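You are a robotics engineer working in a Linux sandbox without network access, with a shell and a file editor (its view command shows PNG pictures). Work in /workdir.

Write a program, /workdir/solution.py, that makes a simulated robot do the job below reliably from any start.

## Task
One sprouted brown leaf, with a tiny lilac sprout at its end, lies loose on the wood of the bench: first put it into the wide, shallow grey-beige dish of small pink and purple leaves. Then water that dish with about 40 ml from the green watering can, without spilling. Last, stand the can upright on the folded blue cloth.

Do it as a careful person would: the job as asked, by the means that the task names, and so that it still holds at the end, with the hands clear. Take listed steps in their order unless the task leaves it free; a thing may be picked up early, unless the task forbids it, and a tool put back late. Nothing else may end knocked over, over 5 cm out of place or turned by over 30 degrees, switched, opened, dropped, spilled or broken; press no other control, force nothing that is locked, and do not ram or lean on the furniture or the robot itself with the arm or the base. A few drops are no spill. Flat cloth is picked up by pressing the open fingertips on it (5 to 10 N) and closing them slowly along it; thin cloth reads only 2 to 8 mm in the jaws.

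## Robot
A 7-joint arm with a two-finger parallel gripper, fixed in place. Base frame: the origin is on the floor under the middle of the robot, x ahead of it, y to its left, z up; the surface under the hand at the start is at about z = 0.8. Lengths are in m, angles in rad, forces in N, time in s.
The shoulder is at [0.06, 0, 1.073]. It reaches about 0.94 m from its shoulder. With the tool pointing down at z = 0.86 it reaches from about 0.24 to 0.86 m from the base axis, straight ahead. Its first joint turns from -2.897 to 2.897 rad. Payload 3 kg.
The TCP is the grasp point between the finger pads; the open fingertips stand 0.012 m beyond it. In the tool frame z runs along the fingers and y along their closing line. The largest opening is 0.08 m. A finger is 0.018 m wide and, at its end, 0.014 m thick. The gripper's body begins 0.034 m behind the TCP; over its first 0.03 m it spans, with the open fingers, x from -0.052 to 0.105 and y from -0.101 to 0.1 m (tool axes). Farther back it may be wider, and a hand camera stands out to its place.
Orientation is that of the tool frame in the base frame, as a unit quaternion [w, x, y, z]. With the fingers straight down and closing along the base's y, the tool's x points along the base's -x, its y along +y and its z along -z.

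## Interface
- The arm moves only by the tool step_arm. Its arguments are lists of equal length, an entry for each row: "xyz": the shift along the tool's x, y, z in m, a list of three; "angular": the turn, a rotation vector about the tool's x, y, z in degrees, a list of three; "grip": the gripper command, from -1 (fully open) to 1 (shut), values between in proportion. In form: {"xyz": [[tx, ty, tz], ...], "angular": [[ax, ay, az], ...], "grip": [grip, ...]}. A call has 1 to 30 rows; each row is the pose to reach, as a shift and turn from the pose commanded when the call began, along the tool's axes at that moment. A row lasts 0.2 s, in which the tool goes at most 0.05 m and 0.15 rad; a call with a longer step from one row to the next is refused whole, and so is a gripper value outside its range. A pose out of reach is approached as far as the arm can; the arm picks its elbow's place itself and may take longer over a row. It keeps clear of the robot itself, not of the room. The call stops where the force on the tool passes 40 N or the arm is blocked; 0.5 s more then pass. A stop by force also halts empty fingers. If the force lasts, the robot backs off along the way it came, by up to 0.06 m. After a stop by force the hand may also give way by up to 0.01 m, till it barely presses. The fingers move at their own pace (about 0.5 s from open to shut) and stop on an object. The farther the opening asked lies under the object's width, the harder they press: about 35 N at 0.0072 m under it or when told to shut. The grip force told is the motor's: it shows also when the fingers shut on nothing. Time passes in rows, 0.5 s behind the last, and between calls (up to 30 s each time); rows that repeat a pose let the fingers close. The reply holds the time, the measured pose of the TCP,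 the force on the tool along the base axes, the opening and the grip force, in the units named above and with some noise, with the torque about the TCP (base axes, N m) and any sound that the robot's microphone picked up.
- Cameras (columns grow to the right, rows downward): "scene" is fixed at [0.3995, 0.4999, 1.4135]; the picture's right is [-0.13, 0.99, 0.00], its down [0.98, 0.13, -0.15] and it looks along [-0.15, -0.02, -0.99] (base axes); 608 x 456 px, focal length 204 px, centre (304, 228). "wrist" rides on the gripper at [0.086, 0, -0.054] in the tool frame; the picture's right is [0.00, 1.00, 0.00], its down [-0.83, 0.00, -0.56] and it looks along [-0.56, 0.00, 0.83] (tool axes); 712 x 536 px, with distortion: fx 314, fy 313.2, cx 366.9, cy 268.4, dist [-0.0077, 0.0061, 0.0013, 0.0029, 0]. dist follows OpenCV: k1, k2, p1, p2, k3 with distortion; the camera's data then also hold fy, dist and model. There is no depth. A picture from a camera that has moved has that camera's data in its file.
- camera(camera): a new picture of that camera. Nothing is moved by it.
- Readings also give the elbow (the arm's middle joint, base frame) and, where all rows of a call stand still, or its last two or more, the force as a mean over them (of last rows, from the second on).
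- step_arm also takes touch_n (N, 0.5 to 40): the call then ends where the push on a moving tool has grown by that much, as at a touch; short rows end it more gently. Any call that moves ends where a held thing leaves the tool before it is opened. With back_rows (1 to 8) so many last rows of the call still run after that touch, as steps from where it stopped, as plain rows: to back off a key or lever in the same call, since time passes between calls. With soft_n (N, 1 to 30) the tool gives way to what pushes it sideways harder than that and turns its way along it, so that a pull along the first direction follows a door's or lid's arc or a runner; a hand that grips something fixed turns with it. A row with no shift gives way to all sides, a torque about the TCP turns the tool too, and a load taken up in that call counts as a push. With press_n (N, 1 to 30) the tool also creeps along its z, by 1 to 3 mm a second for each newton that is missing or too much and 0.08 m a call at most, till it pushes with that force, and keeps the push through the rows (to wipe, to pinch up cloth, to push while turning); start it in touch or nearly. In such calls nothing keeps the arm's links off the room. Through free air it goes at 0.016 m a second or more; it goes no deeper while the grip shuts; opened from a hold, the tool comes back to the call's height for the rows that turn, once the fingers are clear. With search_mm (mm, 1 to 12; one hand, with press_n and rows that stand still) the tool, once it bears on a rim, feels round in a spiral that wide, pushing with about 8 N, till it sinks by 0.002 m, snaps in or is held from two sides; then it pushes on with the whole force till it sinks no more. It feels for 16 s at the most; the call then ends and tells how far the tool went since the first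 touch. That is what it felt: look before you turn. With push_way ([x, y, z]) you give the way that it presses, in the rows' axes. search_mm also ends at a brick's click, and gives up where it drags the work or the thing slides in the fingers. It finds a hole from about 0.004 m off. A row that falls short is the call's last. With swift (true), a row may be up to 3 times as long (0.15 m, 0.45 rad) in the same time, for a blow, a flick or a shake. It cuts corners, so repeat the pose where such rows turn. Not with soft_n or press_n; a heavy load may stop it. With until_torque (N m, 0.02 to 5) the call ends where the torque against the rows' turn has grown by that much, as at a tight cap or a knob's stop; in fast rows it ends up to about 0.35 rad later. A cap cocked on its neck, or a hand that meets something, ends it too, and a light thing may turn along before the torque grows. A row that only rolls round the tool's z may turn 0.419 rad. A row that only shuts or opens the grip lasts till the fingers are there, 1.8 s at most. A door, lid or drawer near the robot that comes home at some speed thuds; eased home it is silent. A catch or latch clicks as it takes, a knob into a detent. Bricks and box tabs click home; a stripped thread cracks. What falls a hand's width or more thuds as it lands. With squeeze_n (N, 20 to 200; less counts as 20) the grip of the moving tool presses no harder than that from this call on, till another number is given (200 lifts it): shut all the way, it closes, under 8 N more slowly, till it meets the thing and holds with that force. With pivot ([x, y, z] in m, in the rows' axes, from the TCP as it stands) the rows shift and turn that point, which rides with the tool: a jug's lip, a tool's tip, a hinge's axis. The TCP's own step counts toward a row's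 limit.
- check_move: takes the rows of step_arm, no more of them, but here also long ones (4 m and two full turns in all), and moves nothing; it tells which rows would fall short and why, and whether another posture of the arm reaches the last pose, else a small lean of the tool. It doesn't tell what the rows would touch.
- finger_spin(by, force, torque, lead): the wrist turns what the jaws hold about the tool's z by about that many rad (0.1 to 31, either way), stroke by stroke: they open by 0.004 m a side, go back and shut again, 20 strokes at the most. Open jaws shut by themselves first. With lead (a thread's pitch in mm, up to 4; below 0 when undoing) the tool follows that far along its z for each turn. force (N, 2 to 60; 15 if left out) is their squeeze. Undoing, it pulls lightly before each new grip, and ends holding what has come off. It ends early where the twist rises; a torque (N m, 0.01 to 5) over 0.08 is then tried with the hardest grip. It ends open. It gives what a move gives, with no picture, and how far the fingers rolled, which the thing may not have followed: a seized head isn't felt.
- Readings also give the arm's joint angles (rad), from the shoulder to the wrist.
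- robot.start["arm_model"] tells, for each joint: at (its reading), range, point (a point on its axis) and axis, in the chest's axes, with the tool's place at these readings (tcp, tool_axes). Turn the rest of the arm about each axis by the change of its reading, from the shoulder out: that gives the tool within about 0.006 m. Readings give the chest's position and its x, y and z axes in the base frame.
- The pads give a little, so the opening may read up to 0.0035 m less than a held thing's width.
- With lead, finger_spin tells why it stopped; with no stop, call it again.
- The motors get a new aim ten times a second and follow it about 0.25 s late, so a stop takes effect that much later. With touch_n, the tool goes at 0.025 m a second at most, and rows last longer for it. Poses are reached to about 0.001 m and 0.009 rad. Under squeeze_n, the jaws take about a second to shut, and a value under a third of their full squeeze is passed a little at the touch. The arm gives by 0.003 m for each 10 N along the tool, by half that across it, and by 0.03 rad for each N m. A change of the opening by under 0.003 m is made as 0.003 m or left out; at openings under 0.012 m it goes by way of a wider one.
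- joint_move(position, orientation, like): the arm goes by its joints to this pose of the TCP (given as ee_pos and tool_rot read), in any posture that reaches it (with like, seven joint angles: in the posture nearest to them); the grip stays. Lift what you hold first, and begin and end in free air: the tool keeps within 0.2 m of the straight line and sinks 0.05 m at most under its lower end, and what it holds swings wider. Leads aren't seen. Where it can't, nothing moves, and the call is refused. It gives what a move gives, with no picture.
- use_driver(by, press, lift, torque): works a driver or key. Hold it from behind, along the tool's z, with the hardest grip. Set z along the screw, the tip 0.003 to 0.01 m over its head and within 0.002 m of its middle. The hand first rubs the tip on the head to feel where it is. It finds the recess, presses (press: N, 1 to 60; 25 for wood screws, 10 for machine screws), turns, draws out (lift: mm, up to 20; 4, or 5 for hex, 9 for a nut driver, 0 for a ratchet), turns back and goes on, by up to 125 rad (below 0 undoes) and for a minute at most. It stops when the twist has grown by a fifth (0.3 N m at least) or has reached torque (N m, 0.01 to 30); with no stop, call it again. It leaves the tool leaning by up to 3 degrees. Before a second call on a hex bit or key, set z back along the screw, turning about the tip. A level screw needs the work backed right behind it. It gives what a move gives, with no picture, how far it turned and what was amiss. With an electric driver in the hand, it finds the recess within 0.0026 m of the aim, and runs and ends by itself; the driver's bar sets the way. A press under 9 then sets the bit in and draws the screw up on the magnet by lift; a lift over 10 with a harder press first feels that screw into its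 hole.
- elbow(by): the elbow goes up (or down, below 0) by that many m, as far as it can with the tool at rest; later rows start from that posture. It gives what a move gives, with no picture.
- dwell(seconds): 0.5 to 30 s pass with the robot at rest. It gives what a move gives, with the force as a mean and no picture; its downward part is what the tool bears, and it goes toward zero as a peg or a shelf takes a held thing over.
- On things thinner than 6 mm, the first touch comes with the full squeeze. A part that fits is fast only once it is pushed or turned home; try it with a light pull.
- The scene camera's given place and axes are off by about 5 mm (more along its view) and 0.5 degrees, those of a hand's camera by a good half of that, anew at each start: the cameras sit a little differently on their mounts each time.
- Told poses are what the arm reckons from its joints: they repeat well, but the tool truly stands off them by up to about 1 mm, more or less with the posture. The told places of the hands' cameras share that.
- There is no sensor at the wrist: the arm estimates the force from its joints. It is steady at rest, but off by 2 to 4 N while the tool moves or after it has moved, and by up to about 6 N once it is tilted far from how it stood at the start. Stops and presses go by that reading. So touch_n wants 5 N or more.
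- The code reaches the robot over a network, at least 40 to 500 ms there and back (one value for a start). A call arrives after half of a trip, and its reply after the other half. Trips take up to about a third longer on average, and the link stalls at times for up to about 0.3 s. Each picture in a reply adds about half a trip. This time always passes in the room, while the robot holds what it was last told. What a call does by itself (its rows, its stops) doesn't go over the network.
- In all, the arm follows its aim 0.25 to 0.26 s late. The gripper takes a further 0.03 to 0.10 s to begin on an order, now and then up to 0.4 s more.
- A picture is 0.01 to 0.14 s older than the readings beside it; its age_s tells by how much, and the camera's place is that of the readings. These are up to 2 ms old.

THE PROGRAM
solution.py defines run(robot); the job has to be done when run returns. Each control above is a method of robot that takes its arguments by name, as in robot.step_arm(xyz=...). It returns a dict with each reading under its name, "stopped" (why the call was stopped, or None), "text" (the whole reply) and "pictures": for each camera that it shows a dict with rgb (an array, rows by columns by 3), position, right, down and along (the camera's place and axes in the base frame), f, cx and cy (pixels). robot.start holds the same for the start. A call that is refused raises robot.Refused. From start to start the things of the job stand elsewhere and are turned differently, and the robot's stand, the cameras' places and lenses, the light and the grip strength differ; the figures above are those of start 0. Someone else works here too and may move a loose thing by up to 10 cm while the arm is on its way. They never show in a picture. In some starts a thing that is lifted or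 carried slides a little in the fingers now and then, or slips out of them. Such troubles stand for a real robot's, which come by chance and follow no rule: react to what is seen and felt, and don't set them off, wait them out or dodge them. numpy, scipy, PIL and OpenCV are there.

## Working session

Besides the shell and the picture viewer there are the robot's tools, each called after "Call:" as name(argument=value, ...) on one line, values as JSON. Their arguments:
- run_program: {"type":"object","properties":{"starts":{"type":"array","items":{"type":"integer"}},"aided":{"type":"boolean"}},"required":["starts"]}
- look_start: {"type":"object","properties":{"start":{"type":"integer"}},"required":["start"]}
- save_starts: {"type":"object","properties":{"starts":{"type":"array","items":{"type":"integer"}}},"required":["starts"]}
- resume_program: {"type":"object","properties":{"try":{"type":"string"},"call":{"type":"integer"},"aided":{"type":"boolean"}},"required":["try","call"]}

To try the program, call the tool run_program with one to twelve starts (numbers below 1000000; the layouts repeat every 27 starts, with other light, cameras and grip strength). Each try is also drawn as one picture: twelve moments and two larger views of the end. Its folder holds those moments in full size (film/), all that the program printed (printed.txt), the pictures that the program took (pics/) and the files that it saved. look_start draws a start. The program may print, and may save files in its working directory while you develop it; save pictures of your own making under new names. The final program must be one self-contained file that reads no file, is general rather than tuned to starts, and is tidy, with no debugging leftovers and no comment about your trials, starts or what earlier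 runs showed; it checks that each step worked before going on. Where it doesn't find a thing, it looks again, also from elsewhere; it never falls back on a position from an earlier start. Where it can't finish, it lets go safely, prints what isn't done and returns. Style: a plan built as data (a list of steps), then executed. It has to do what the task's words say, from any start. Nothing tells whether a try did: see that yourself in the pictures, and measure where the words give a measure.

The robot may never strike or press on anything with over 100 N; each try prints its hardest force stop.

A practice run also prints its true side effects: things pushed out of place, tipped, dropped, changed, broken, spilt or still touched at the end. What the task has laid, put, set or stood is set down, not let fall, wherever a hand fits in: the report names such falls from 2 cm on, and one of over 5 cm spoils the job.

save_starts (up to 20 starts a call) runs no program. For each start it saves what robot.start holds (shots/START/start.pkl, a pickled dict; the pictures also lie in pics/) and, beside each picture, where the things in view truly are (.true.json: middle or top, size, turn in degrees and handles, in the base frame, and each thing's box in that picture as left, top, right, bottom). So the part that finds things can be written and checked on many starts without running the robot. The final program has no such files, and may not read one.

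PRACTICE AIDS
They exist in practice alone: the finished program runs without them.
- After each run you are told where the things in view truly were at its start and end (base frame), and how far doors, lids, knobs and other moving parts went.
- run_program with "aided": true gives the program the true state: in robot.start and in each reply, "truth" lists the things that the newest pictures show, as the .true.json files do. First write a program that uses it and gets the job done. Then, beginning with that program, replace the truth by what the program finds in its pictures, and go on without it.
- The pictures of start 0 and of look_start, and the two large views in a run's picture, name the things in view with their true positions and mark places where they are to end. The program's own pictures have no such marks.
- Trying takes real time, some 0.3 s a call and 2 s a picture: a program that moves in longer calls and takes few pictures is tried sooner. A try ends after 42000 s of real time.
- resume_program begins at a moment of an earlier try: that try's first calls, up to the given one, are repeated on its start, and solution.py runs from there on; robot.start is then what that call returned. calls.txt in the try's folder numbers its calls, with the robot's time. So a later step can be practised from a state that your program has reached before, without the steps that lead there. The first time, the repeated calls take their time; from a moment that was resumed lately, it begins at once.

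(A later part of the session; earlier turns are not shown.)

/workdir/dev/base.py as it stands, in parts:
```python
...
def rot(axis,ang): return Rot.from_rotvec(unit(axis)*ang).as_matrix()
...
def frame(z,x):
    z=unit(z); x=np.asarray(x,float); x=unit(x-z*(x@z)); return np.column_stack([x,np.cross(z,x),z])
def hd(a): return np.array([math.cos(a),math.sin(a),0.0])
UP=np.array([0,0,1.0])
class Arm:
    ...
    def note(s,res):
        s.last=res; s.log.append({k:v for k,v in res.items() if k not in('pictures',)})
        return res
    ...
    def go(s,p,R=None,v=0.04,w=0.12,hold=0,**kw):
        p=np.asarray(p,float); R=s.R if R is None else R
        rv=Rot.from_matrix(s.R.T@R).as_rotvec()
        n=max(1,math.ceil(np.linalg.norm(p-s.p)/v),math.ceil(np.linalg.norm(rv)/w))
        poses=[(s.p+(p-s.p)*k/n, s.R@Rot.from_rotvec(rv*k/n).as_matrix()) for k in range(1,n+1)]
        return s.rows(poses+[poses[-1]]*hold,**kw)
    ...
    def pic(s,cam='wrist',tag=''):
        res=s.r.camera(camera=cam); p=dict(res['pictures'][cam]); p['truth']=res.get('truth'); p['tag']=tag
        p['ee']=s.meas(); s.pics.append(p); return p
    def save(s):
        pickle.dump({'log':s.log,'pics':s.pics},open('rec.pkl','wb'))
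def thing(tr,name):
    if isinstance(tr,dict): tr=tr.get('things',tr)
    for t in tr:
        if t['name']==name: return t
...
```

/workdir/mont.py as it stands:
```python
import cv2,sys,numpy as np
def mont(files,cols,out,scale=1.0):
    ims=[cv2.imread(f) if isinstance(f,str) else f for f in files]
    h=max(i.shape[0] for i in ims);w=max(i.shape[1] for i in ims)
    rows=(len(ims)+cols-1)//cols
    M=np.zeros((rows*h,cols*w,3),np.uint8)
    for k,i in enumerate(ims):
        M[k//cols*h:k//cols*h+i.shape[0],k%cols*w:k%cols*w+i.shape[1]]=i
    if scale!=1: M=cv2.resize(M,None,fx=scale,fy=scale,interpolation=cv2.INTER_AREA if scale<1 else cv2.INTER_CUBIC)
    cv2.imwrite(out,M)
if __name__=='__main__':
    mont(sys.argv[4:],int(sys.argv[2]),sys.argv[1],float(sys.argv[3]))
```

View /workdir/v/a.png

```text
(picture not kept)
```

View /workdir/v/b.png

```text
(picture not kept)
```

```bash
cd /workdir; python3 - <<'E'
import pickle,cv2,numpy as np
d=pickle.load(open('runs/003_start10/rec.pkl','rb'))
for p in d['pics']:
    t=[a for a in (p['truth'] or []) if a['name']=='watering can']
    print(p['tag'],p['ee'][0],t[0] if t else None)
for l in d['log']: print(l['clock'],l['ft_force'],l['moment'],l['stopped'])
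p=d['pics'][11]; cv2.imwrite('v/a.png',cv2.resize(p['rgb'][130:400,120:490,::-1],None,fx=3,fy=3,interpolation=cv2.INTER_CUBIC)[::-1,::-1])
print({k:v for k,v in p.items() if k not in('rgb','truth')})
E
```

```text
leaf [0.3426 0.5382 0.9164] {'name': 'watering can', 'centre': [0.521, 0.534, 0.894], 'size': [0.284, 0.092, 0.187], 'yaw': -37.0, 'tilt': 0, 'foot_top_z': [0.8, 0.987], 'handles': [[0.571, 0.497, 0.979]]}
leaf [0.342  0.5383 0.8604] {'name': 'watering can', 'centre': [0.521, 0.537, 0.894], 'size': [0.284, 0.092, 0.187], 'yaw': -42.0, 'tilt': 0, 'foot_top_z': [0.8, 0.987], 'handles': [[0.567, 0.495, 0.979]]}
leaf [0.3089 0.5152 0.8793] {'name': 'watering can', 'centre': [0.521, 0.537, 0.894], 'size': [0.284, 0.092, 0.187], 'yaw': -42.0, 'tilt': 0, 'foot_top_z': [0.8, 0.987], 'handles': [[0.567, 0.495, 0.979]]}
leaf [0.3089 0.5144 0.8798] {'name': 'watering can', 'centre': [0.521, 0.537, 0.894], 'size': [0.284, 0.092, 0.187], 'yaw': -42.0, 'tilt': 0, 'foot_top_z': [0.8, 0.987], 'handles': [[0.567, 0.495, 0.979]]}
leaf [0.3076 0.5158 0.8795] {'name': 'watering can', 'centre': [0.521, 0.537, 0.894], 'size': [0.284, 0.092, 0.187], 'yaw': -42.0, 'tilt': 0, 'foot_top_z': [0.8, 0.987], 'handles': [[0.567, 0.495, 0.979]]}
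leaf [0.2931 0.486  0.8997] {'name': 'watering can', 'centre': [0.521, 0.537, 0.894], 'size': [0.284, 0.092, 0.187], 'yaw': -42.0, 'tilt': 0, 'foot_top_z': [0.8, 0.987], 'handles': [[0.567, 0.495, 0.979]]}
can [0.4586 0.5337 1.1505] {'name': 'watering can', 'centre': [0.521, 0.537, 0.894], 'size': [0.284, 0.092, 0.187], 'yaw': -42.0, 'tilt': 0, 'foot_top_z': [0.8, 0.987], 'handles': [[0.567, 0.495, 0.979]]}
can [0.3779 0.4359 1.1042] {'name': 'watering can', 'centre': [0.521, 0.537, 0.894], 'size': [0.284, 0.092, 0.187], 'yaw': -42.0, 'tilt': 0, 'foot_top_z': [0.8, 0.987], 'handles': [[0.567, 0.495, 0.979]]}
can [0.3553 0.5037 1.097 ] {'name': 'watering can', 'centre': [0.521, 0.537, 0.894], 'size': [0.284, 0.092, 0.187], 'yaw': -42.0, 'tilt': 0, 'foot_top_z': [0.8, 0.987], 'handles': [[0.567, 0.495, 0.979]]}
can [0.3371 0.5675 1.0567] {'name': 'watering can', 'centre': [0.521, 0.537, 0.894], 'size': [0.284, 0.092, 0.187], 'yaw': -42.0, 'tilt': 0, 'foot_top_z': [0.8, 0.987], 'handles': [[0.567, 0.495, 0.979]]}
can [0.4483 0.4056 1.0368] {'name': 'watering can', 'centre': [0.521, 0.537, 0.894], 'size': [0.284, 0.092, 0.187], 'yaw': -42.0, 'tilt': 0, 'foot_top_z': [0.8, 0.987], 'handles': [[0.567, 0.495, 0.979]]}
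can [0.3649 0.399  0.9866] {'name': 'watering can', 'centre': [0.521, 0.537, 0.894], 'size': [0.284, 0.092, 0.187], 'yaw': -42.0, 'tilt': 0, 'foot_top_z': [0.8, 0.987], 'handles': [[0.567, 0.495, 0.979]]}
can [0.4425 0.3844 0.9705] {'name': 'watering can', 'centre': [0.521, 0.537, 0.894], 'size': [0.284, 0.092, 0.187], 'yaw': -42.0, 'tilt': 0, 'foot_top_z': [0.8, 0.987], 'handles': [[0.567, 0.495, 0.979]]}
0.9 [1.3, -1.1, 0.4] [0.09, 0.19, 0.0] None
6.9 [1.3, 1.0, 0.0] [-0.13, 0.23, -0.16] None
8.7 [0.8, 1.6, 1.4] [-0.17, 0.23, -0.05] None
11.2 [1.1, 1.0, 1.5] [0.05, 0.2, -0.08] None
14.5 [2.5, 1.2, 0.1] [0.07, 0.33, -0.03] None
19.8 [2.2, 0.1, 1.3] [0.09, 0.26, -0.05] None
22.5 [0.8, 2.3, 0.5] [-0.23, 0.18, -0.02] None
25.1 [3.1, 1.2, -0.6] [0.15, 0.43, 0.06] None
27.2 [0.5, -0.5, 1.1] [0.01, 0.3, -0.08] None
30.0 [2.4, 1.2, 1.8] [0.06, 0.21, 0.28] None
32.7 [0.8, 0.7, 1.1] [0.17, -0.05, 0.1] None
35.0 [0.0, 1.3, 0.1] [-0.05, -0.06, 0.03] None
39.7 [2.0, 1.7, 0.3] [0.06, 0.18, 0.12] None
42.5 [2.6, 2.0, 2.3] [-0.06, 0.11, 0.27] None
44.8 [-0.5, 1.0, 2.1] [0.13, 0.03, 0.11] None
{'position': array([0.3086, 0.3152, 0.9709]), 'right': array([-0.8364,  0.5481,  0.0038]), 'down': array([0.1467, 0.2172, 0.965 ]), 'along': array([ 0.5281,  0.8078, -0.262 ]), 'f': 314.0, 'cx': 366.9, 'cy': 268.4, 'fy': 313.2, 'dist': array([-0.0077,  0.0061,  0.0013,  0.0029,  0.    ]), 'model': 'radial', 'age_s': 0.031, 'tag': 'can', 'ee': (array([0.3649, 0.399 , 0.9866]), array([[-0.41745202, -0.836153  ,  0.3557836 ],
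       [-0.63347714,  0.54849079,  0.5457697 ],
       [-0.651491  ,  0.00245189, -0.7586524 ]]))}
```

View /workdir/v/a.png

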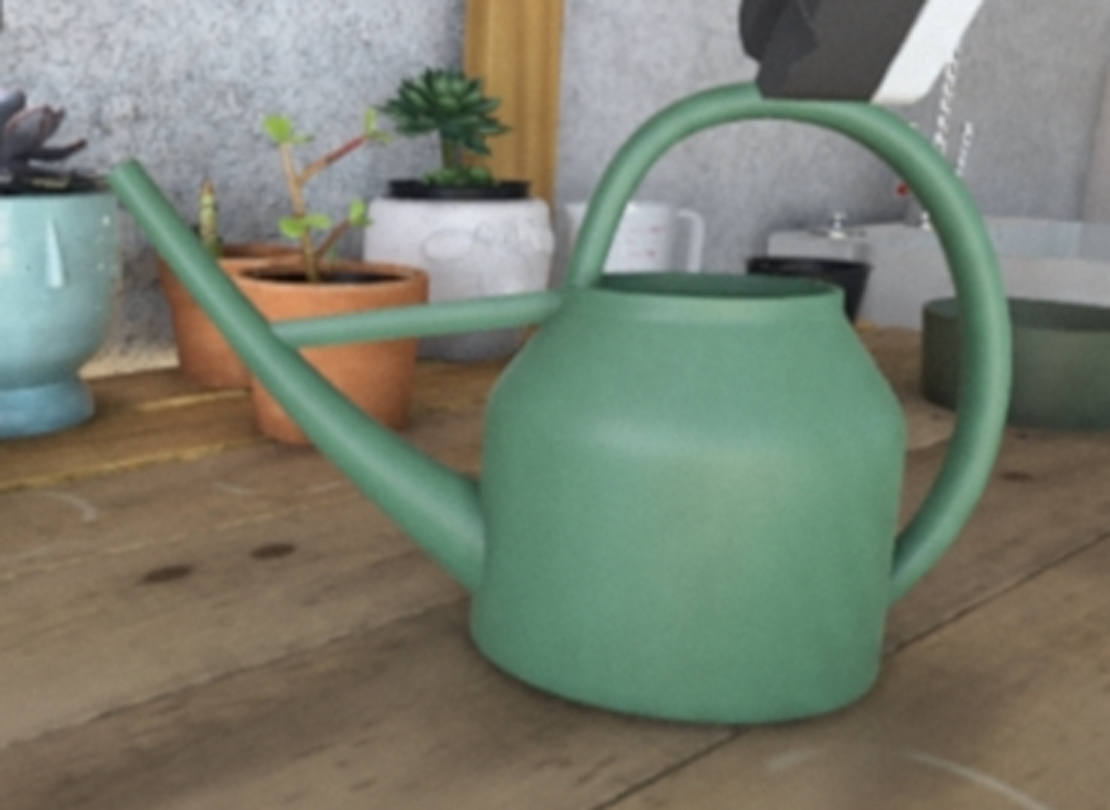

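```bash
cd /workdir; cat > dev/geo.py <<'E'
import numpy as np, cv2, pickle, math
def proj(pic,P):
    P=np.asarray(P,float); d=P-np.asarray(pic['position'])
    z=d@pic['along']; x=d@pic['right']/z; y=d@pic['down']/z
    if 'dist' in pic:
        k1,k2,p1,p2,k3=pic['dist']; r2=x*x+y*y; g=1+r2*(k1+r2*(k2+r2*k3))
        x,y=x*g+2*p1*x*y+p2*(r2+2*x*x), y*g+p1*(r2+2*y*y)+2*p2*x*y
    return np.stack([pic['f']*x+pic['cx'],pic.get('fy',pic['f'])*y+pic['cy']],-1),z
def rect(pic,o,ex,ey,xs,ys):
    X,Y=np.meshgrid(xs,ys); P=np.asarray(o)+X[...,None]*ex+Y[...,None]*ey
    uv,z=proj(pic,P); return cv2.remap(pic['rgb'],uv[...,0].astype('f4'),uv[...,1].astype('f4'),cv2.INTER_CUBIC)
E
python3 - <<'E'
import sys; sys.path.insert(0,'dev')
from geo import *
from mont import mont
d=pickle.load(open('runs/003_start10/rec.pkl','rb'))
a=math.radians(-42); ex=-np.array([math.cos(a),math.sin(a),0]); o=np.array([0.521,0.537,0.8])
ims=[]
for k in (11,12):
    xs=np.arange(-0.16,0.16,0.00025); ys=np.arange(0.2,-0.01,-0.00025)
    im=rect(d['pics'][k],o,ex,np.array([0,0,1.]),xs,ys)[:,:,::-1].copy()
    for x in np.arange(-0.16,0.16,0.02):
        u=int(round((x+0.16)/0.00025)); cv2.line(im,(u,0),(u,2000),(0,0,0),1); cv2.putText(im,'%d'%round(x*1000),(u+2,12),0,0.45,(0,0,255),1)
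    for y in np.arange(0,0.2,0.02):
        v=int(round((0.2-y)/0.00025)); cv2.line(im,(0,v),(2000,v),(0,0,0),1); cv2.putText(im,'%d'%round(y*1000),(2,v-2),0,0.45,(0,0,255),1)
    ims.append(im)
mont(ims,1,'v/a.png')
E
```

```text
(no output)
```

View /workdir/v/a.png

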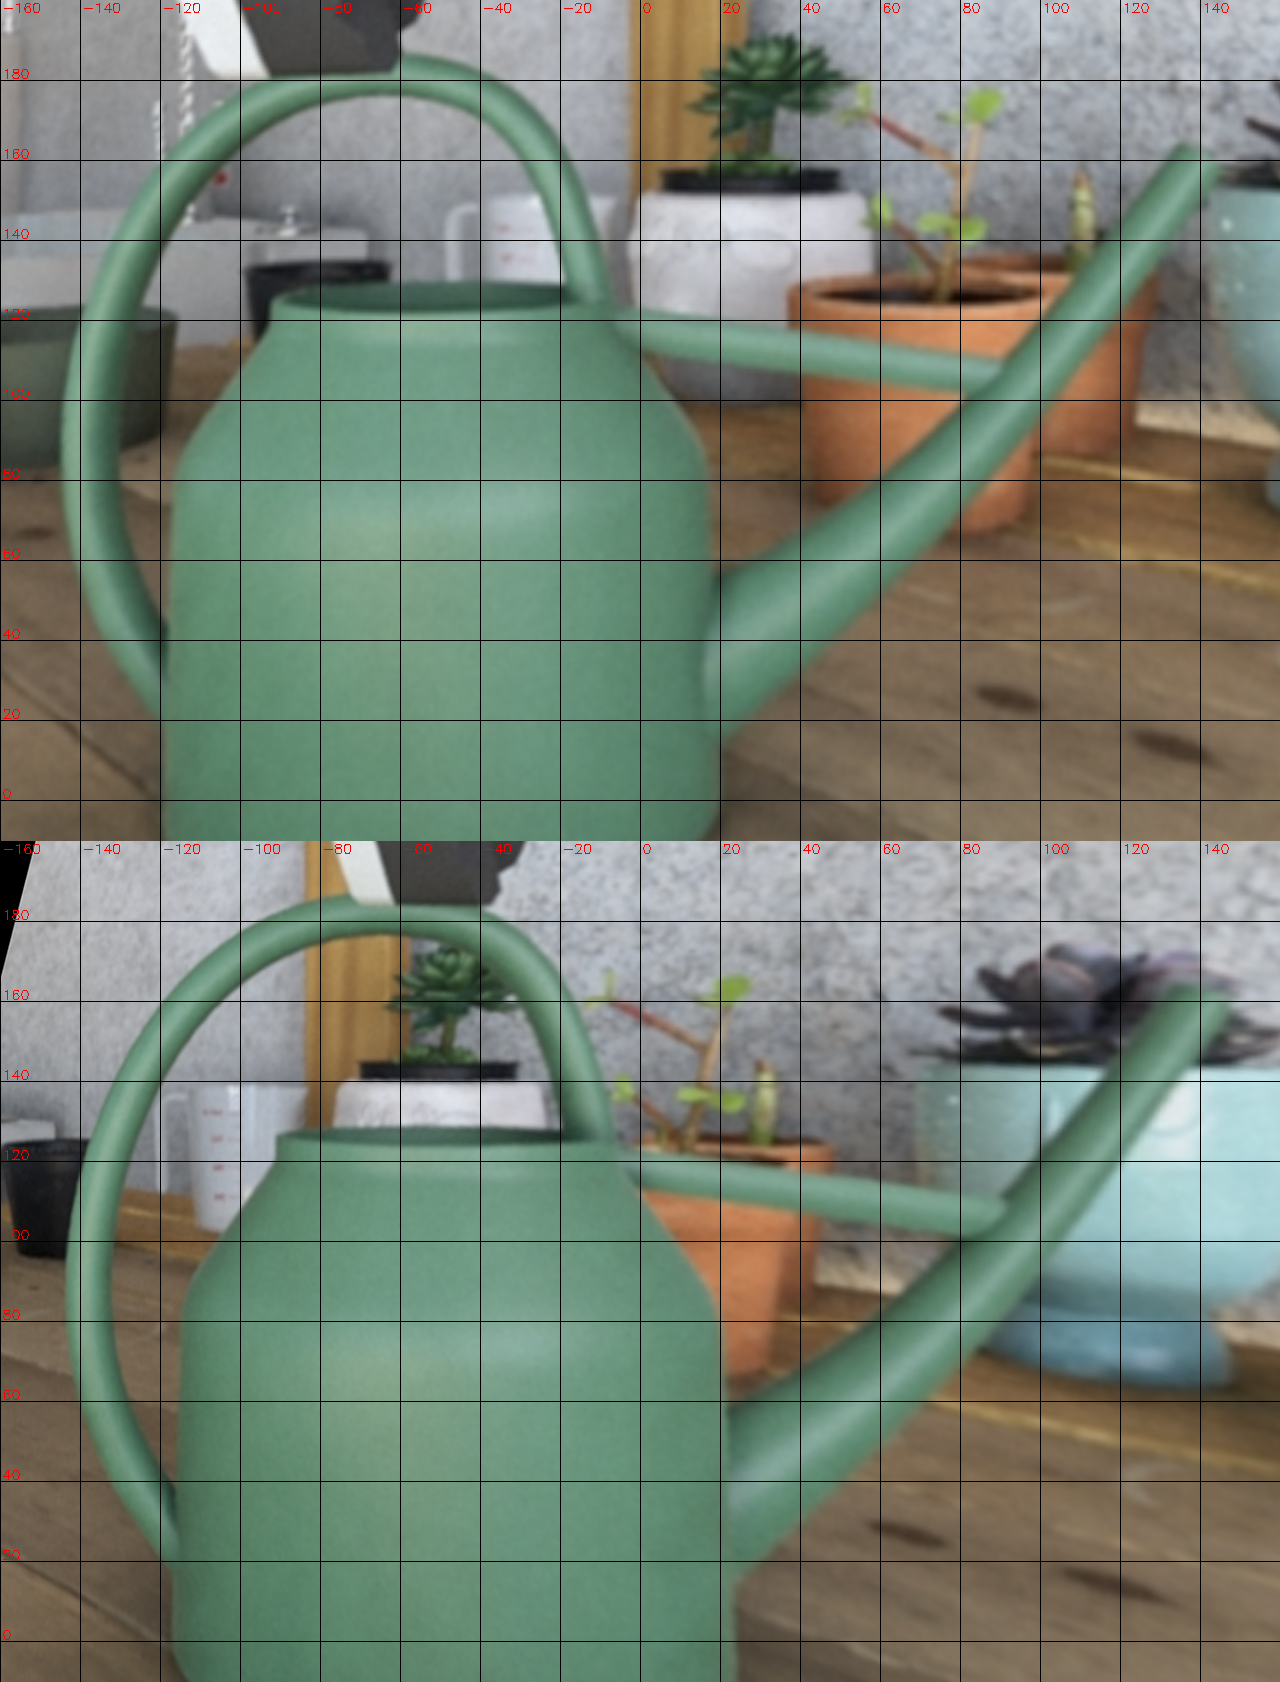

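```bash
cd /workdir; cat >> dev/base.py <<'E'
def can_pose(t):
    a=math.radians(t['yaw'])+math.pi; R=rot(UP,a)
    return np.array([t['centre'][0],t['centre'][1],0.8])-0.049*R[:,0],R
TIP=np.array([0.187,0,0.161])
def grasp_in_can(pt,pitch,flip=False):
    z=np.array([math.sin(pitch),0,-math.cos(pitch)]); x=np.array([-math.cos(pitch),0,-math.sin(pitch)])
    return np.array(pt,float),frame(z,-x if flip else x)
def weigh(A,sec=1.0,tag=''):
    r=A.note(A.r.dwell(seconds=sec)); print(tag,'t',r['clock'],'F',r['mean force'],'M',r['moment'],'w',r['gripper_width'],r['gripper_force'],r.get('sound',''));return r
E
cat > dev/e2.py <<'E'
def run(robot):
    A=Arm(robot); tr=robot.start['truth']
    can=thing(tr,'watering can'); dish=thing(tr,'leaf dish')
    o,Rc=can_pose(can); D=np.array(dish['centre'])
    gp,gR=grasp_in_can([-0.041,0,0.177],math.radians(20))
    P=o+Rc@gp; R=Rc@gR
    A.go(P-R[:,2]*0.15,R,hold=1); A.pic(tag='pre')
    A.go(P-R[:,2]*0.06,R,hold=1); A.pic(tag='pre2')
    A.go(P,R,v=0.015,hold=1,grip=0.0); A.pic(tag='at')
    weigh(A,1,'open')
    A.go(P,R,hold=3,grip=1.0); weigh(A,1,'shut'); A.pic(tag='shut')
    A.go(P+[0,0,0.06],R,v=0.01,hold=1)
    for i in range(5): weigh(A,1,'lift')
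    for i in range(8): weigh(A,0.5,'lift')
    p=A.pic(tag='lift'); print(thing(p['truth'],'watering can'))
    def tool(tip,az,tilt):
        Rk=rot(UP,az)@rot([0,1,0],tilt); ok=tip-Rk@TIP
        return ok+Rk@gp,Rk@gR
    az=math.atan2(D[1],D[0]-0.06)
    tip=D+[0,0,0.2]-hd(az)*0.02
    A.go(*tool(tip-hd(az)*0.1,az+0.6,0),v=0.02,w=0.06)
    A.go(*tool(tip,az,0),v=0.02,w=0.06,hold=1)
    weigh(A,1,'over');p=A.pic(tag='over'); print(thing(p['truth'],'watering can'))
    for k in range(4):
        A.go(*tool(tip,az,math.radians(5)),v=0.01,w=0.03,hold=1); weigh(A,2,'5')
        A.go(*tool(tip,az,0),v=0.01,w=0.03,hold=1); weigh(A,2,'0')
    for t in [10,15,18,20,22,24,26,28,30,32,34,36,38]:
        tip[2]=max(0.92,1.02-0.1*t/25)
        r=A.go(*tool(tip,az,math.radians(t)),v=0.01,w=0.02,hold=1)
        F=[weigh(A,1,'tilt %d'%t)['mean force'][2] for i in range(3)]
        p=A.pic(tag='t%d'%t); print(thing(p['truth'],'watering can'),thing(p['truth'],'leaf dish'))
        if F[2]-F[0]>0.1:
            A.pic('scene')
            for i in range(10): r=weigh(A,1,'tilt %d'%t)
            print(r['text'])
            break
    tip[2]=1.02
    A.go(*tool(tip,az,0),v=0.02,w=0.06,hold=1); weigh(A,2,'0'); A.pic(tag='after')
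    A.save()
E
cat dev/base.py dev/e2.py > solution.py
```

```text
(no output)
```

Call:
run_program(starts=[10], aided=true)

```text
start 10: the program ran to its end; ended at 183 s after 114 calls; force stops 0; side effects: watering can is still touched; picture: runs/004_start10/film.png
truly, at the start (base frame, m): sprouted brown leaf middle [0.308, 0.515, 0.809], turned -24.0 degrees; leaf dish middle [0.244, 0.825, 0.819], turned 0.0 degrees; watering can middle [0.508, 0.528, 0.894], turned -21.0 degrees; folded cleaning cloth middle [0.193, 0.317, 0.81], turned 114.0 degrees; callused leaf middle [-0.061, 0.566, 0.809], turned 0.0 degrees; callused leaf middle [-0.011, 0.567, 0.809], turned 0.0 degrees; callused leaf middle [-0.08, 0.596, 0.81], turned 0.0 degrees; wide clay saucer middle [-0.04, 0.595, 0.811], turned 0.0 degrees; callused leaf middle [-0.003, 0.596, 0.81], turned 0.0 degrees; callused leaf middle [-0.016, 0.624, 0.808], turned 0.0 degrees; leaf brush middle [-0.26, 0.57, 0.805], turned 20.0 degrees
truly, at the end (base frame, m): sprouted brown leaf middle [0.308, 0.515, 0.809], turned -24.0 degrees; leaf dish middle [0.244, 0.825, 0.819], turned 0.0 degrees; watering can middle [0.197, 0.689, 0.953], turned -109.0 degrees; folded cleaning cloth middle [0.193, 0.317, 0.81], turned 114.0 degrees; sprouted shrivelled leaf middle [0.227, 0.758, 0.823], turned 0.0 degrees; sprouted pink leaf middle [0.214, 0.798, 0.824], turned 0.0 degrees; sprouted purple leaf middle [0.268, 0.776, 0.823], turned 0.0 degrees; bare long green leaf middle [-0.002, 0.785, 0.873], turned 0.0 degrees; bare green leaf middle [0.171, 0.819, 0.821], turned 0.0 degrees; bare shrivelled leaf middle [0.313, 0.765, 0.82], turned 3.0 degrees; sprouted long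 green leaf middle [-0.026, 0.772, 0.874], turned 0.0 degrees; sprouted pink leaf middle [0.258, 0.816, 0.824], turned 0.0 degrees; callused leaf middle [-0.016, 0.624, 0.808], turned 0.0 degrees; sprouted purple leaf middle [0.297, 0.802, 0.823], turned 0.0 degrees; sprouted yellowed leaf middle [-0.002, 0.81, 0.874], turned 0.0 degrees; bare green leaf middle [0.212, 0.844, 0.822], turned 0.0 degrees
es': [[0.189, 0.667, 1.047]]} {'name': 'leaf dish', 'centre': [0.244, 0.825, 0.819], 'size': [0.259, 0.259, 0.039], 'yaw': 0.0, 'tilt': 0, 'foot_top_z': [0.8, 0.839]}
tilt 32 t 148.6 F [1.12, 1.03, -4.81] M [0.02, 0.19, -0.1] w 0.0161 23.1 
tilt 32 t 150.3 F [1.13, 1.06, -4.82] M [0.02, 0.2, -0.1] w 0.0161 23.1 
tilt 32 t 152.1 F [1.11, 1.03, -4.84] M [0.02, 0.2, -0.11] w 0.0161 22.7 
{'name': 'watering can', 'centre': [0.193, 0.677, 0.948], 'size': [0.284, 0.092, 0.187], 'yaw': -109.0, 'tilt': 32, 'foot_top_z': [0.793, 1.103], 'handles': [[0.19, 0.671, 1.054]]} {'name': 'leaf dish', 'centre': [0.244, 0.825, 0.819], 'size': [0.259, 0.259, 0.039], 'yaw': 0.0, 'tilt': 0, 'foot_top_z': [0.8, 0.839]}
tilt 34 t 155.5 F [0.31, -0.74, -4.71] M [0.28, 0.22, -0.03] w 0.0161 23.1 
tilt 34 t 157.3 F [0.32, -0.73, -4.66] M [0.28, 0.22, -0.03] w 0.0161 22.8 
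tilt 34 t 159.0 F [0.32, -0.76, -4.59] M [0.29, 0.22, -0.03] w 0.0161 23.0 
{'name': 'watering can', 'centre': [0.194, 0.679, 0.954], 'size': [0.284, 0.092, 0.187], 'yaw': -109.0, 'tilt': 34, 'foot_top_z': [0.797, 1.111], 'handles': [[0.193, 0.675, 1.06]]} {'name': 'leaf dish', 'centre': [0.244, 0.825, 0.819], 'size': [0.259, 0.259, 0.039], 'yaw': 0.0, 'tilt': 0, 'foot_top_z': [0.8, 0.839]}
tilt 34 t 161.5 F [0.31, -0.77, -4.57] M [0.28, 0.23, -0.03] w 0.0161 23.0 
tilt 34 t 163.2 F [0.31, -0.79, -4.58] M [0.28, 0.23, -0.04] w 0.0161 22.1 
tilt 34 t 165.0 F [0.29, -0.79, -4.59] M [0.29, 0.22, -0.03] w 0.0161 22.9 
tilt 34 t 166.7 F [0.29, -0.79, -4.61] M [0.29, 0.23, -0.04] w 0.0161 22.8 
tilt 34 t 168.4 F [0.29, -0.8, -4.62] M [0.3, 0.22, -0.03] w 0.0161 23.2 
tilt 34 t 170.2 F [0.32, -0.81, -4.6] M [0.29, 0.23, -0.03] w 0.0161 23.2 
tilt 34 t 171.9 F [0.3, -0.79, -4.61] M [0.29, 0.22, -0.03] w 0.0161 22.9 
tilt 34 t 173.7 F [0.28, -0.81, -4.64] M [0.29, 0.21, -0.03] w 0.0161 22.6 
tilt 34 t 175.4 F [0.3, -0.8, -4.66] M [0.27, 0.22, -0.03] w 0.0161 23.0 
tilt 34 t 177.2 F [0.29, -0.82, -4.66] M [0.28, 0.23, -0.03] w 0.0161 23.1 
clock: 177.2
ee_pos: [0.1911, 0.6728, 1.0602]
tool_rot: [-0.108, -0.576, 0.807, -0.076]
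ft_force: [0.4, -0.8, -4.7]
mean force: [0.29, -0.82, -4.66]
moment: [0.28, 0.23, -0.03]
gripper_width: 0.0161
gripper_force: 23.1
joint angles: [1.401, 0.674, -0.054, 1.073, 0.065, 1.66, 0.112]
elbow: [0.109, 0.2569, 1.269]
chest position: [-0.0002, 0.0001, 1.0728]
chest axes: [[1.0, 0.0, 0.0], [0.0, 1.0, -0.0001], [0.0, 0.0001, 1.0]]
0 t 182.8 F [1.16, 2.16, -3.65] M [0.04, 0.23, 0.18] w 0.0161 23.0
```

```bash
cd /workdir; grep -v "^{" runs/004_start10/printed.txt | cut -c1-100 | head -75; grep "^{" runs/004_start10/printed.txt | sed 's/.*centre.: \(\[[^]]*\]\), .size.: .0.284[^]]*\], \(.yaw.: [-0-9.]*, .tilt.: [0-9]*\).*/\1 \2/'; python3 - <<'E'
import pickle,cv2
from mont import mont
d=pickle.load(open('runs/004_start10/rec.pkl','rb'))
print([p['tag'] for p in d['pics']])
P=d['pics']
mont([P[i]['rgb'][:,:,::-1] for i in (0,1,3,5,-3,-2)],3,'v/a.png',0.8)
E
```

```text
open t 12.2 F [1.79, 0.3, 1.99] M [0.09, 0.15, 0.02] w 0.04 0.2 
shut t 15.6 F [2.33, -0.28, 1.88] M [0.18, 0.26, -0.04] w 0.0162 23.0 
lift t 20.1 F [2.22, -0.48, -3.97] M [0.03, 0.23, -0.07] w 0.0162 22.9 
lift t 21.8 F [2.21, -0.5, -3.94] M [0.01, 0.25, -0.06] w 0.0162 22.8 
lift t 23.5 F [2.21, -0.47, -3.93] M [0.03, 0.24, -0.07] w 0.0162 23.3 
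lift t 25.3 F [2.22, -0.47, -3.94] M [0.01, 0.25, -0.06] w 0.0162 22.6 
lift t 27.0 F [2.22, -0.5, -3.92] M [0.02, 0.26, -0.06] w 0.0162 23.2 
lift t 28.3 F [2.23, -0.49, -3.93] M [0.01, 0.25, -0.06] w 0.0162 22.7 
lift t 29.5 F [2.24, -0.53, -3.95] M [0.01, 0.25, -0.06] w 0.0162 23.4 
lift t 30.8 F [2.25, -0.53, -3.97] M [0.02, 0.25, -0.06] w 0.0162 23.4 
lift t 32.0 F [2.26, -0.54, -3.96] M [0.03, 0.26, -0.06] w 0.0162 23.1 
lift t 33.3 F [2.25, -0.52, -3.98] M [0.03, 0.25, -0.06] w 0.0162 23.1 
lift t 34.5 F [2.25, -0.53, -4.01] M [0.02, 0.27, -0.06] w 0.0162 23.2 
lift t 35.8 F [2.24, -0.54, -3.99] M [0.01, 0.24, -0.06] w 0.0162 23.3 
lift t 37.0 F [2.24, -0.55, -3.97] M [0.02, 0.25, -0.06] w 0.0162 22.8 
over t 46.1 F [1.77, -0.53, -2.68] M [0.27, 0.22, 0.09] w 0.0162 22.8 
5 t 50.8 F [2.06, -0.39, -4.49] M [0.22, 0.21, 0.05] w 0.0162 22.7 
0 t 55.1 F [1.78, 0.54, -2.58] M [0.0, 0.25, 0.23] w 0.0162 23.0 
5 t 59.4 F [1.92, 0.96, -3.42] M [0.02, 0.21, 0.01] w 0.0162 22.9 
0 t 63.6 F [1.44, 0.16, -3.07] M [0.1, 0.28, 0.11] w 0.0161 23.4 
5 t 68.0 F [0.25, 0.84, -2.7] M [0.07, 0.21, 0.0] w 0.0161 23.2 
0 t 72.2 F [2.05, 0.85, -2.69] M [-0.07, 0.37, 0.18] w 0.0161 22.8 
5 t 76.5 F [2.06, 0.19, -2.7] M [0.22, 0.45, 0.08] w 0.0161 23.2 
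0 t 80.8 F [0.86, 0.7, -3.31] M [0.11, 0.1, 0.15] w 0.0161 23.0 
tilt 10 t 85.3 F [0.59, -0.22, -4.31] M [0.01, -0.04, 0.09] w 0.0161 23.1 
tilt 10 t 87.0 F [0.59, -0.22, -4.31] M [0.01, -0.03, 0.08] w 0.0161 23.2 
tilt 10 t 88.7 F [0.58, -0.22, -4.31] M [0.02, -0.04, 0.08] w 0.0161 23.0 
tilt 15 t 92.8 F [3.14, 1.26, -2.49] M [-0.15, 0.09, 0.24] w 0.0161 22.9 
tilt 15 t 94.5 F [3.15, 1.27, -2.52] M [-0.15, 0.09, 0.24] w 0.0161 23.3 
tilt 15 t 96.3 F [3.15, 1.26, -2.52] M [-0.16, 0.1, 0.23] w 0.0161 23.5 
tilt 18 t 99.9 F [1.44, 0.9, -2.63] M [-0.08, 0.18, 0.13] w 0.0161 23.1 
tilt 18 t 101.7 F [1.43, 0.9, -2.62] M [-0.1, 0.17, 0.13] w 0.0161 22.6 
tilt 18 t 103.4 F [1.4, 0.89, -2.62] M [-0.09, 0.17, 0.13] w 0.0161 23.1 
tilt 20 t 106.9 F [0.71, 0.12, -2.55] M [0.11, 0.11, 0.18] w 0.0161 22.8 
tilt 20 t 108.7 F [0.7, 0.12, -2.57] M [0.1, 0.12, 0.18] w 0.0161 23.3 
tilt 20 t 110.4 F [0.7, 0.13, -2.57] M [0.09, 0.1, 0.19] w 0.0161 23.4 
tilt 22 t 113.8 F [-0.25, -0.41, -3.5] M [0.26, 0.12, 0.25] w 0.0161 22.8 
tilt 22 t 115.6 F [-0.27, -0.42, -3.5] M [0.25, 0.12, 0.25] w 0.0161 23.3 
tilt 22 t 117.3 F [-0.26, -0.39, -3.51] M [0.25, 0.11, 0.25] w 0.0161 23.5 
tilt 24 t 120.8 F [1.04, 0.68, -3.38] M [0.14, 0.18, 0.04] w 0.0161 23.5 
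tilt 24 t 122.5 F [1.04, 0.7, -3.39] M [0.15, 0.2, 0.04] w 0.0161 22.8 
tilt 24 t 124.3 F [1.05, 0.71, -3.39] M [0.16, 0.19, 0.04] w 0.0161 22.7 
tilt 26 t 127.7 F [1.08, 0.36, -3.35] M [0.26, 0.16, -0.09] w 0.0161 22.8 
tilt 26 t 129.4 F [1.09, 0.38, -3.36] M [0.27, 0.17, -0.1] w 0.0161 23.1 
tilt 26 t 131.2 F [1.11, 0.38, -3.36] M [0.26, 0.18, -0.09] w 0.0161 23.0 
tilt 28 t 134.6 F [0.82, -0.17, -3.49] M [0.24, 0.15, -0.19] w 0.0161 22.9 
tilt 28 t 136.3 F [0.82, -0.17, -3.49] M [0.26, 0.17, -0.19] w 0.0161 23.2 
tilt 28 t 138.1 F [0.81, -0.2, -3.48] M [0.24, 0.16, -0.19] w 0.0161 23.2 
tilt 30 t 141.5 F [0.01, 0.1, -3.72] M [0.16, 0.06, -0.15] w 0.0161 22.5 
tilt 30 t 143.3 F [0.03, 0.11, -3.68] M [0.15, 0.07, -0.15] w 0.0161 22.8 
tilt 30 t 145.0 F [0.04, 0.08, -3.65] M [0.16, 0.07, -0.15] w 0.0161 23.2 
tilt 32 t 148.6 F [1.12, 1.03, -4.81] M [0.02, 0.19, -0.1] w 0.0161 23.1 
tilt 32 t 150.3 F [1.13, 1.06, -4.82] M [0.02, 0.2, -0.1] w 0.0161 23.1 
tilt 32 t 152.1 F [1.11, 1.03, -4.84] M [0.02, 0.2, -0.11] w 0.0161 22.7 
tilt 34 t 155.5 F [0.31, -0.74, -4.71] M [0.28, 0.22, -0.03] w 0.0161 23.1 
tilt 34 t 157.3 F [0.32, -0.73, -4.66] M [0.28, 0.22, -0.03] w 0.0161 22.8 
tilt 34 t 159.0 F [0.32, -0.76, -4.59] M [0.29, 0.22, -0.03] w 0.0161 23.0 
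tilt 34 t 161.5 F [0.31, -0.77, -4.57] M [0.28, 0.23, -0.03] w 0.0161 23.0 
tilt 34 t 163.2 F [0.31, -0.79, -4.58] M [0.28, 0.23, -0.04] w 0.0161 22.1 
tilt 34 t 165.0 F [0.29, -0.79, -4.59] M [0.29, 0.22, -0.03] w 0.0161 22.9 
tilt 34 t 166.7 F [0.29, -0.79, -4.61] M [0.29, 0.23, -0.04] w 0.0161 22.8 
tilt 34 t 168.4 F [0.29, -0.8, -4.62] M [0.3, 0.22, -0.03] w 0.0161 23.2 
tilt 34 t 170.2 F [0.32, -0.81, -4.6] M [0.29, 0.23, -0.03] w 0.0161 23.2 
tilt 34 t 171.9 F [0.3, -0.79, -4.61] M [0.29, 0.22, -0.03] w 0.0161 22.9 
tilt 34 t 173.7 F [0.28, -0.81, -4.64] M [0.29, 0.21, -0.03] w 0.0161 22.6 
tilt 34 t 175.4 F [0.3, -0.8, -4.66] M [0.27, 0.22, -0.03] w 0.0161 23.0 
tilt 34 t 177.2 F [0.29, -0.82, -4.66] M [0.28, 0.23, -0.03] w 0.0161 23.1 
clock: 177.2
ee_pos: [0.1911, 0.6728, 1.0602]
tool_rot: [-0.108, -0.576, 0.807, -0.076]
ft_force: [0.4, -0.8, -4.7]
mean force: [0.29, -0.82, -4.66]
moment: [0.28, 0.23, -0.03]
gripper_width: 0.0161
gripper_force: 23.1
[0.509, 0.526, 0.954] 'yaw': -27.0, 'tilt': 1
[0.198, 0.684, 0.95] 'yaw': -109.0, 'tilt': 2
[0.195, 0.676, 0.941] 'yaw': -109.0, 'tilt': 11
[0.193, 0.673, 0.935] 'yaw': -109.0, 'tilt': 16
[0.193, 0.673, 0.933] 'yaw': -109.0, 'tilt': 19
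[0.193, 0.673, 0.931] 'yaw': -109.0, 'tilt': 21
[0.193, 0.672, 0.929] 'yaw': -109.0, 'tilt': 23
[0.193, 0.673, 0.927] 'yaw': -109.0, 'tilt': 25
[0.192, 0.673, 0.93] 'yaw': -109.0, 'tilt': 27
[0.193, 0.675, 0.936] 'yaw': -109.0, 'tilt': 29
[0.193, 0.676, 0.942] 'yaw': -109.0, 'tilt': 31
[0.193, 0.677, 0.948] 'yaw': -109.0, 'tilt': 32
[0.194, 0.679, 0.954] 'yaw': -109.0, 'tilt': 34
['pre', 'pre2', 'at', 'shut', 'lift', 'over', 't10', 't15', 't18', 't20', 't22', 't24', 't26', 't28', 't30', 't32', 't34', '', 'after']
```

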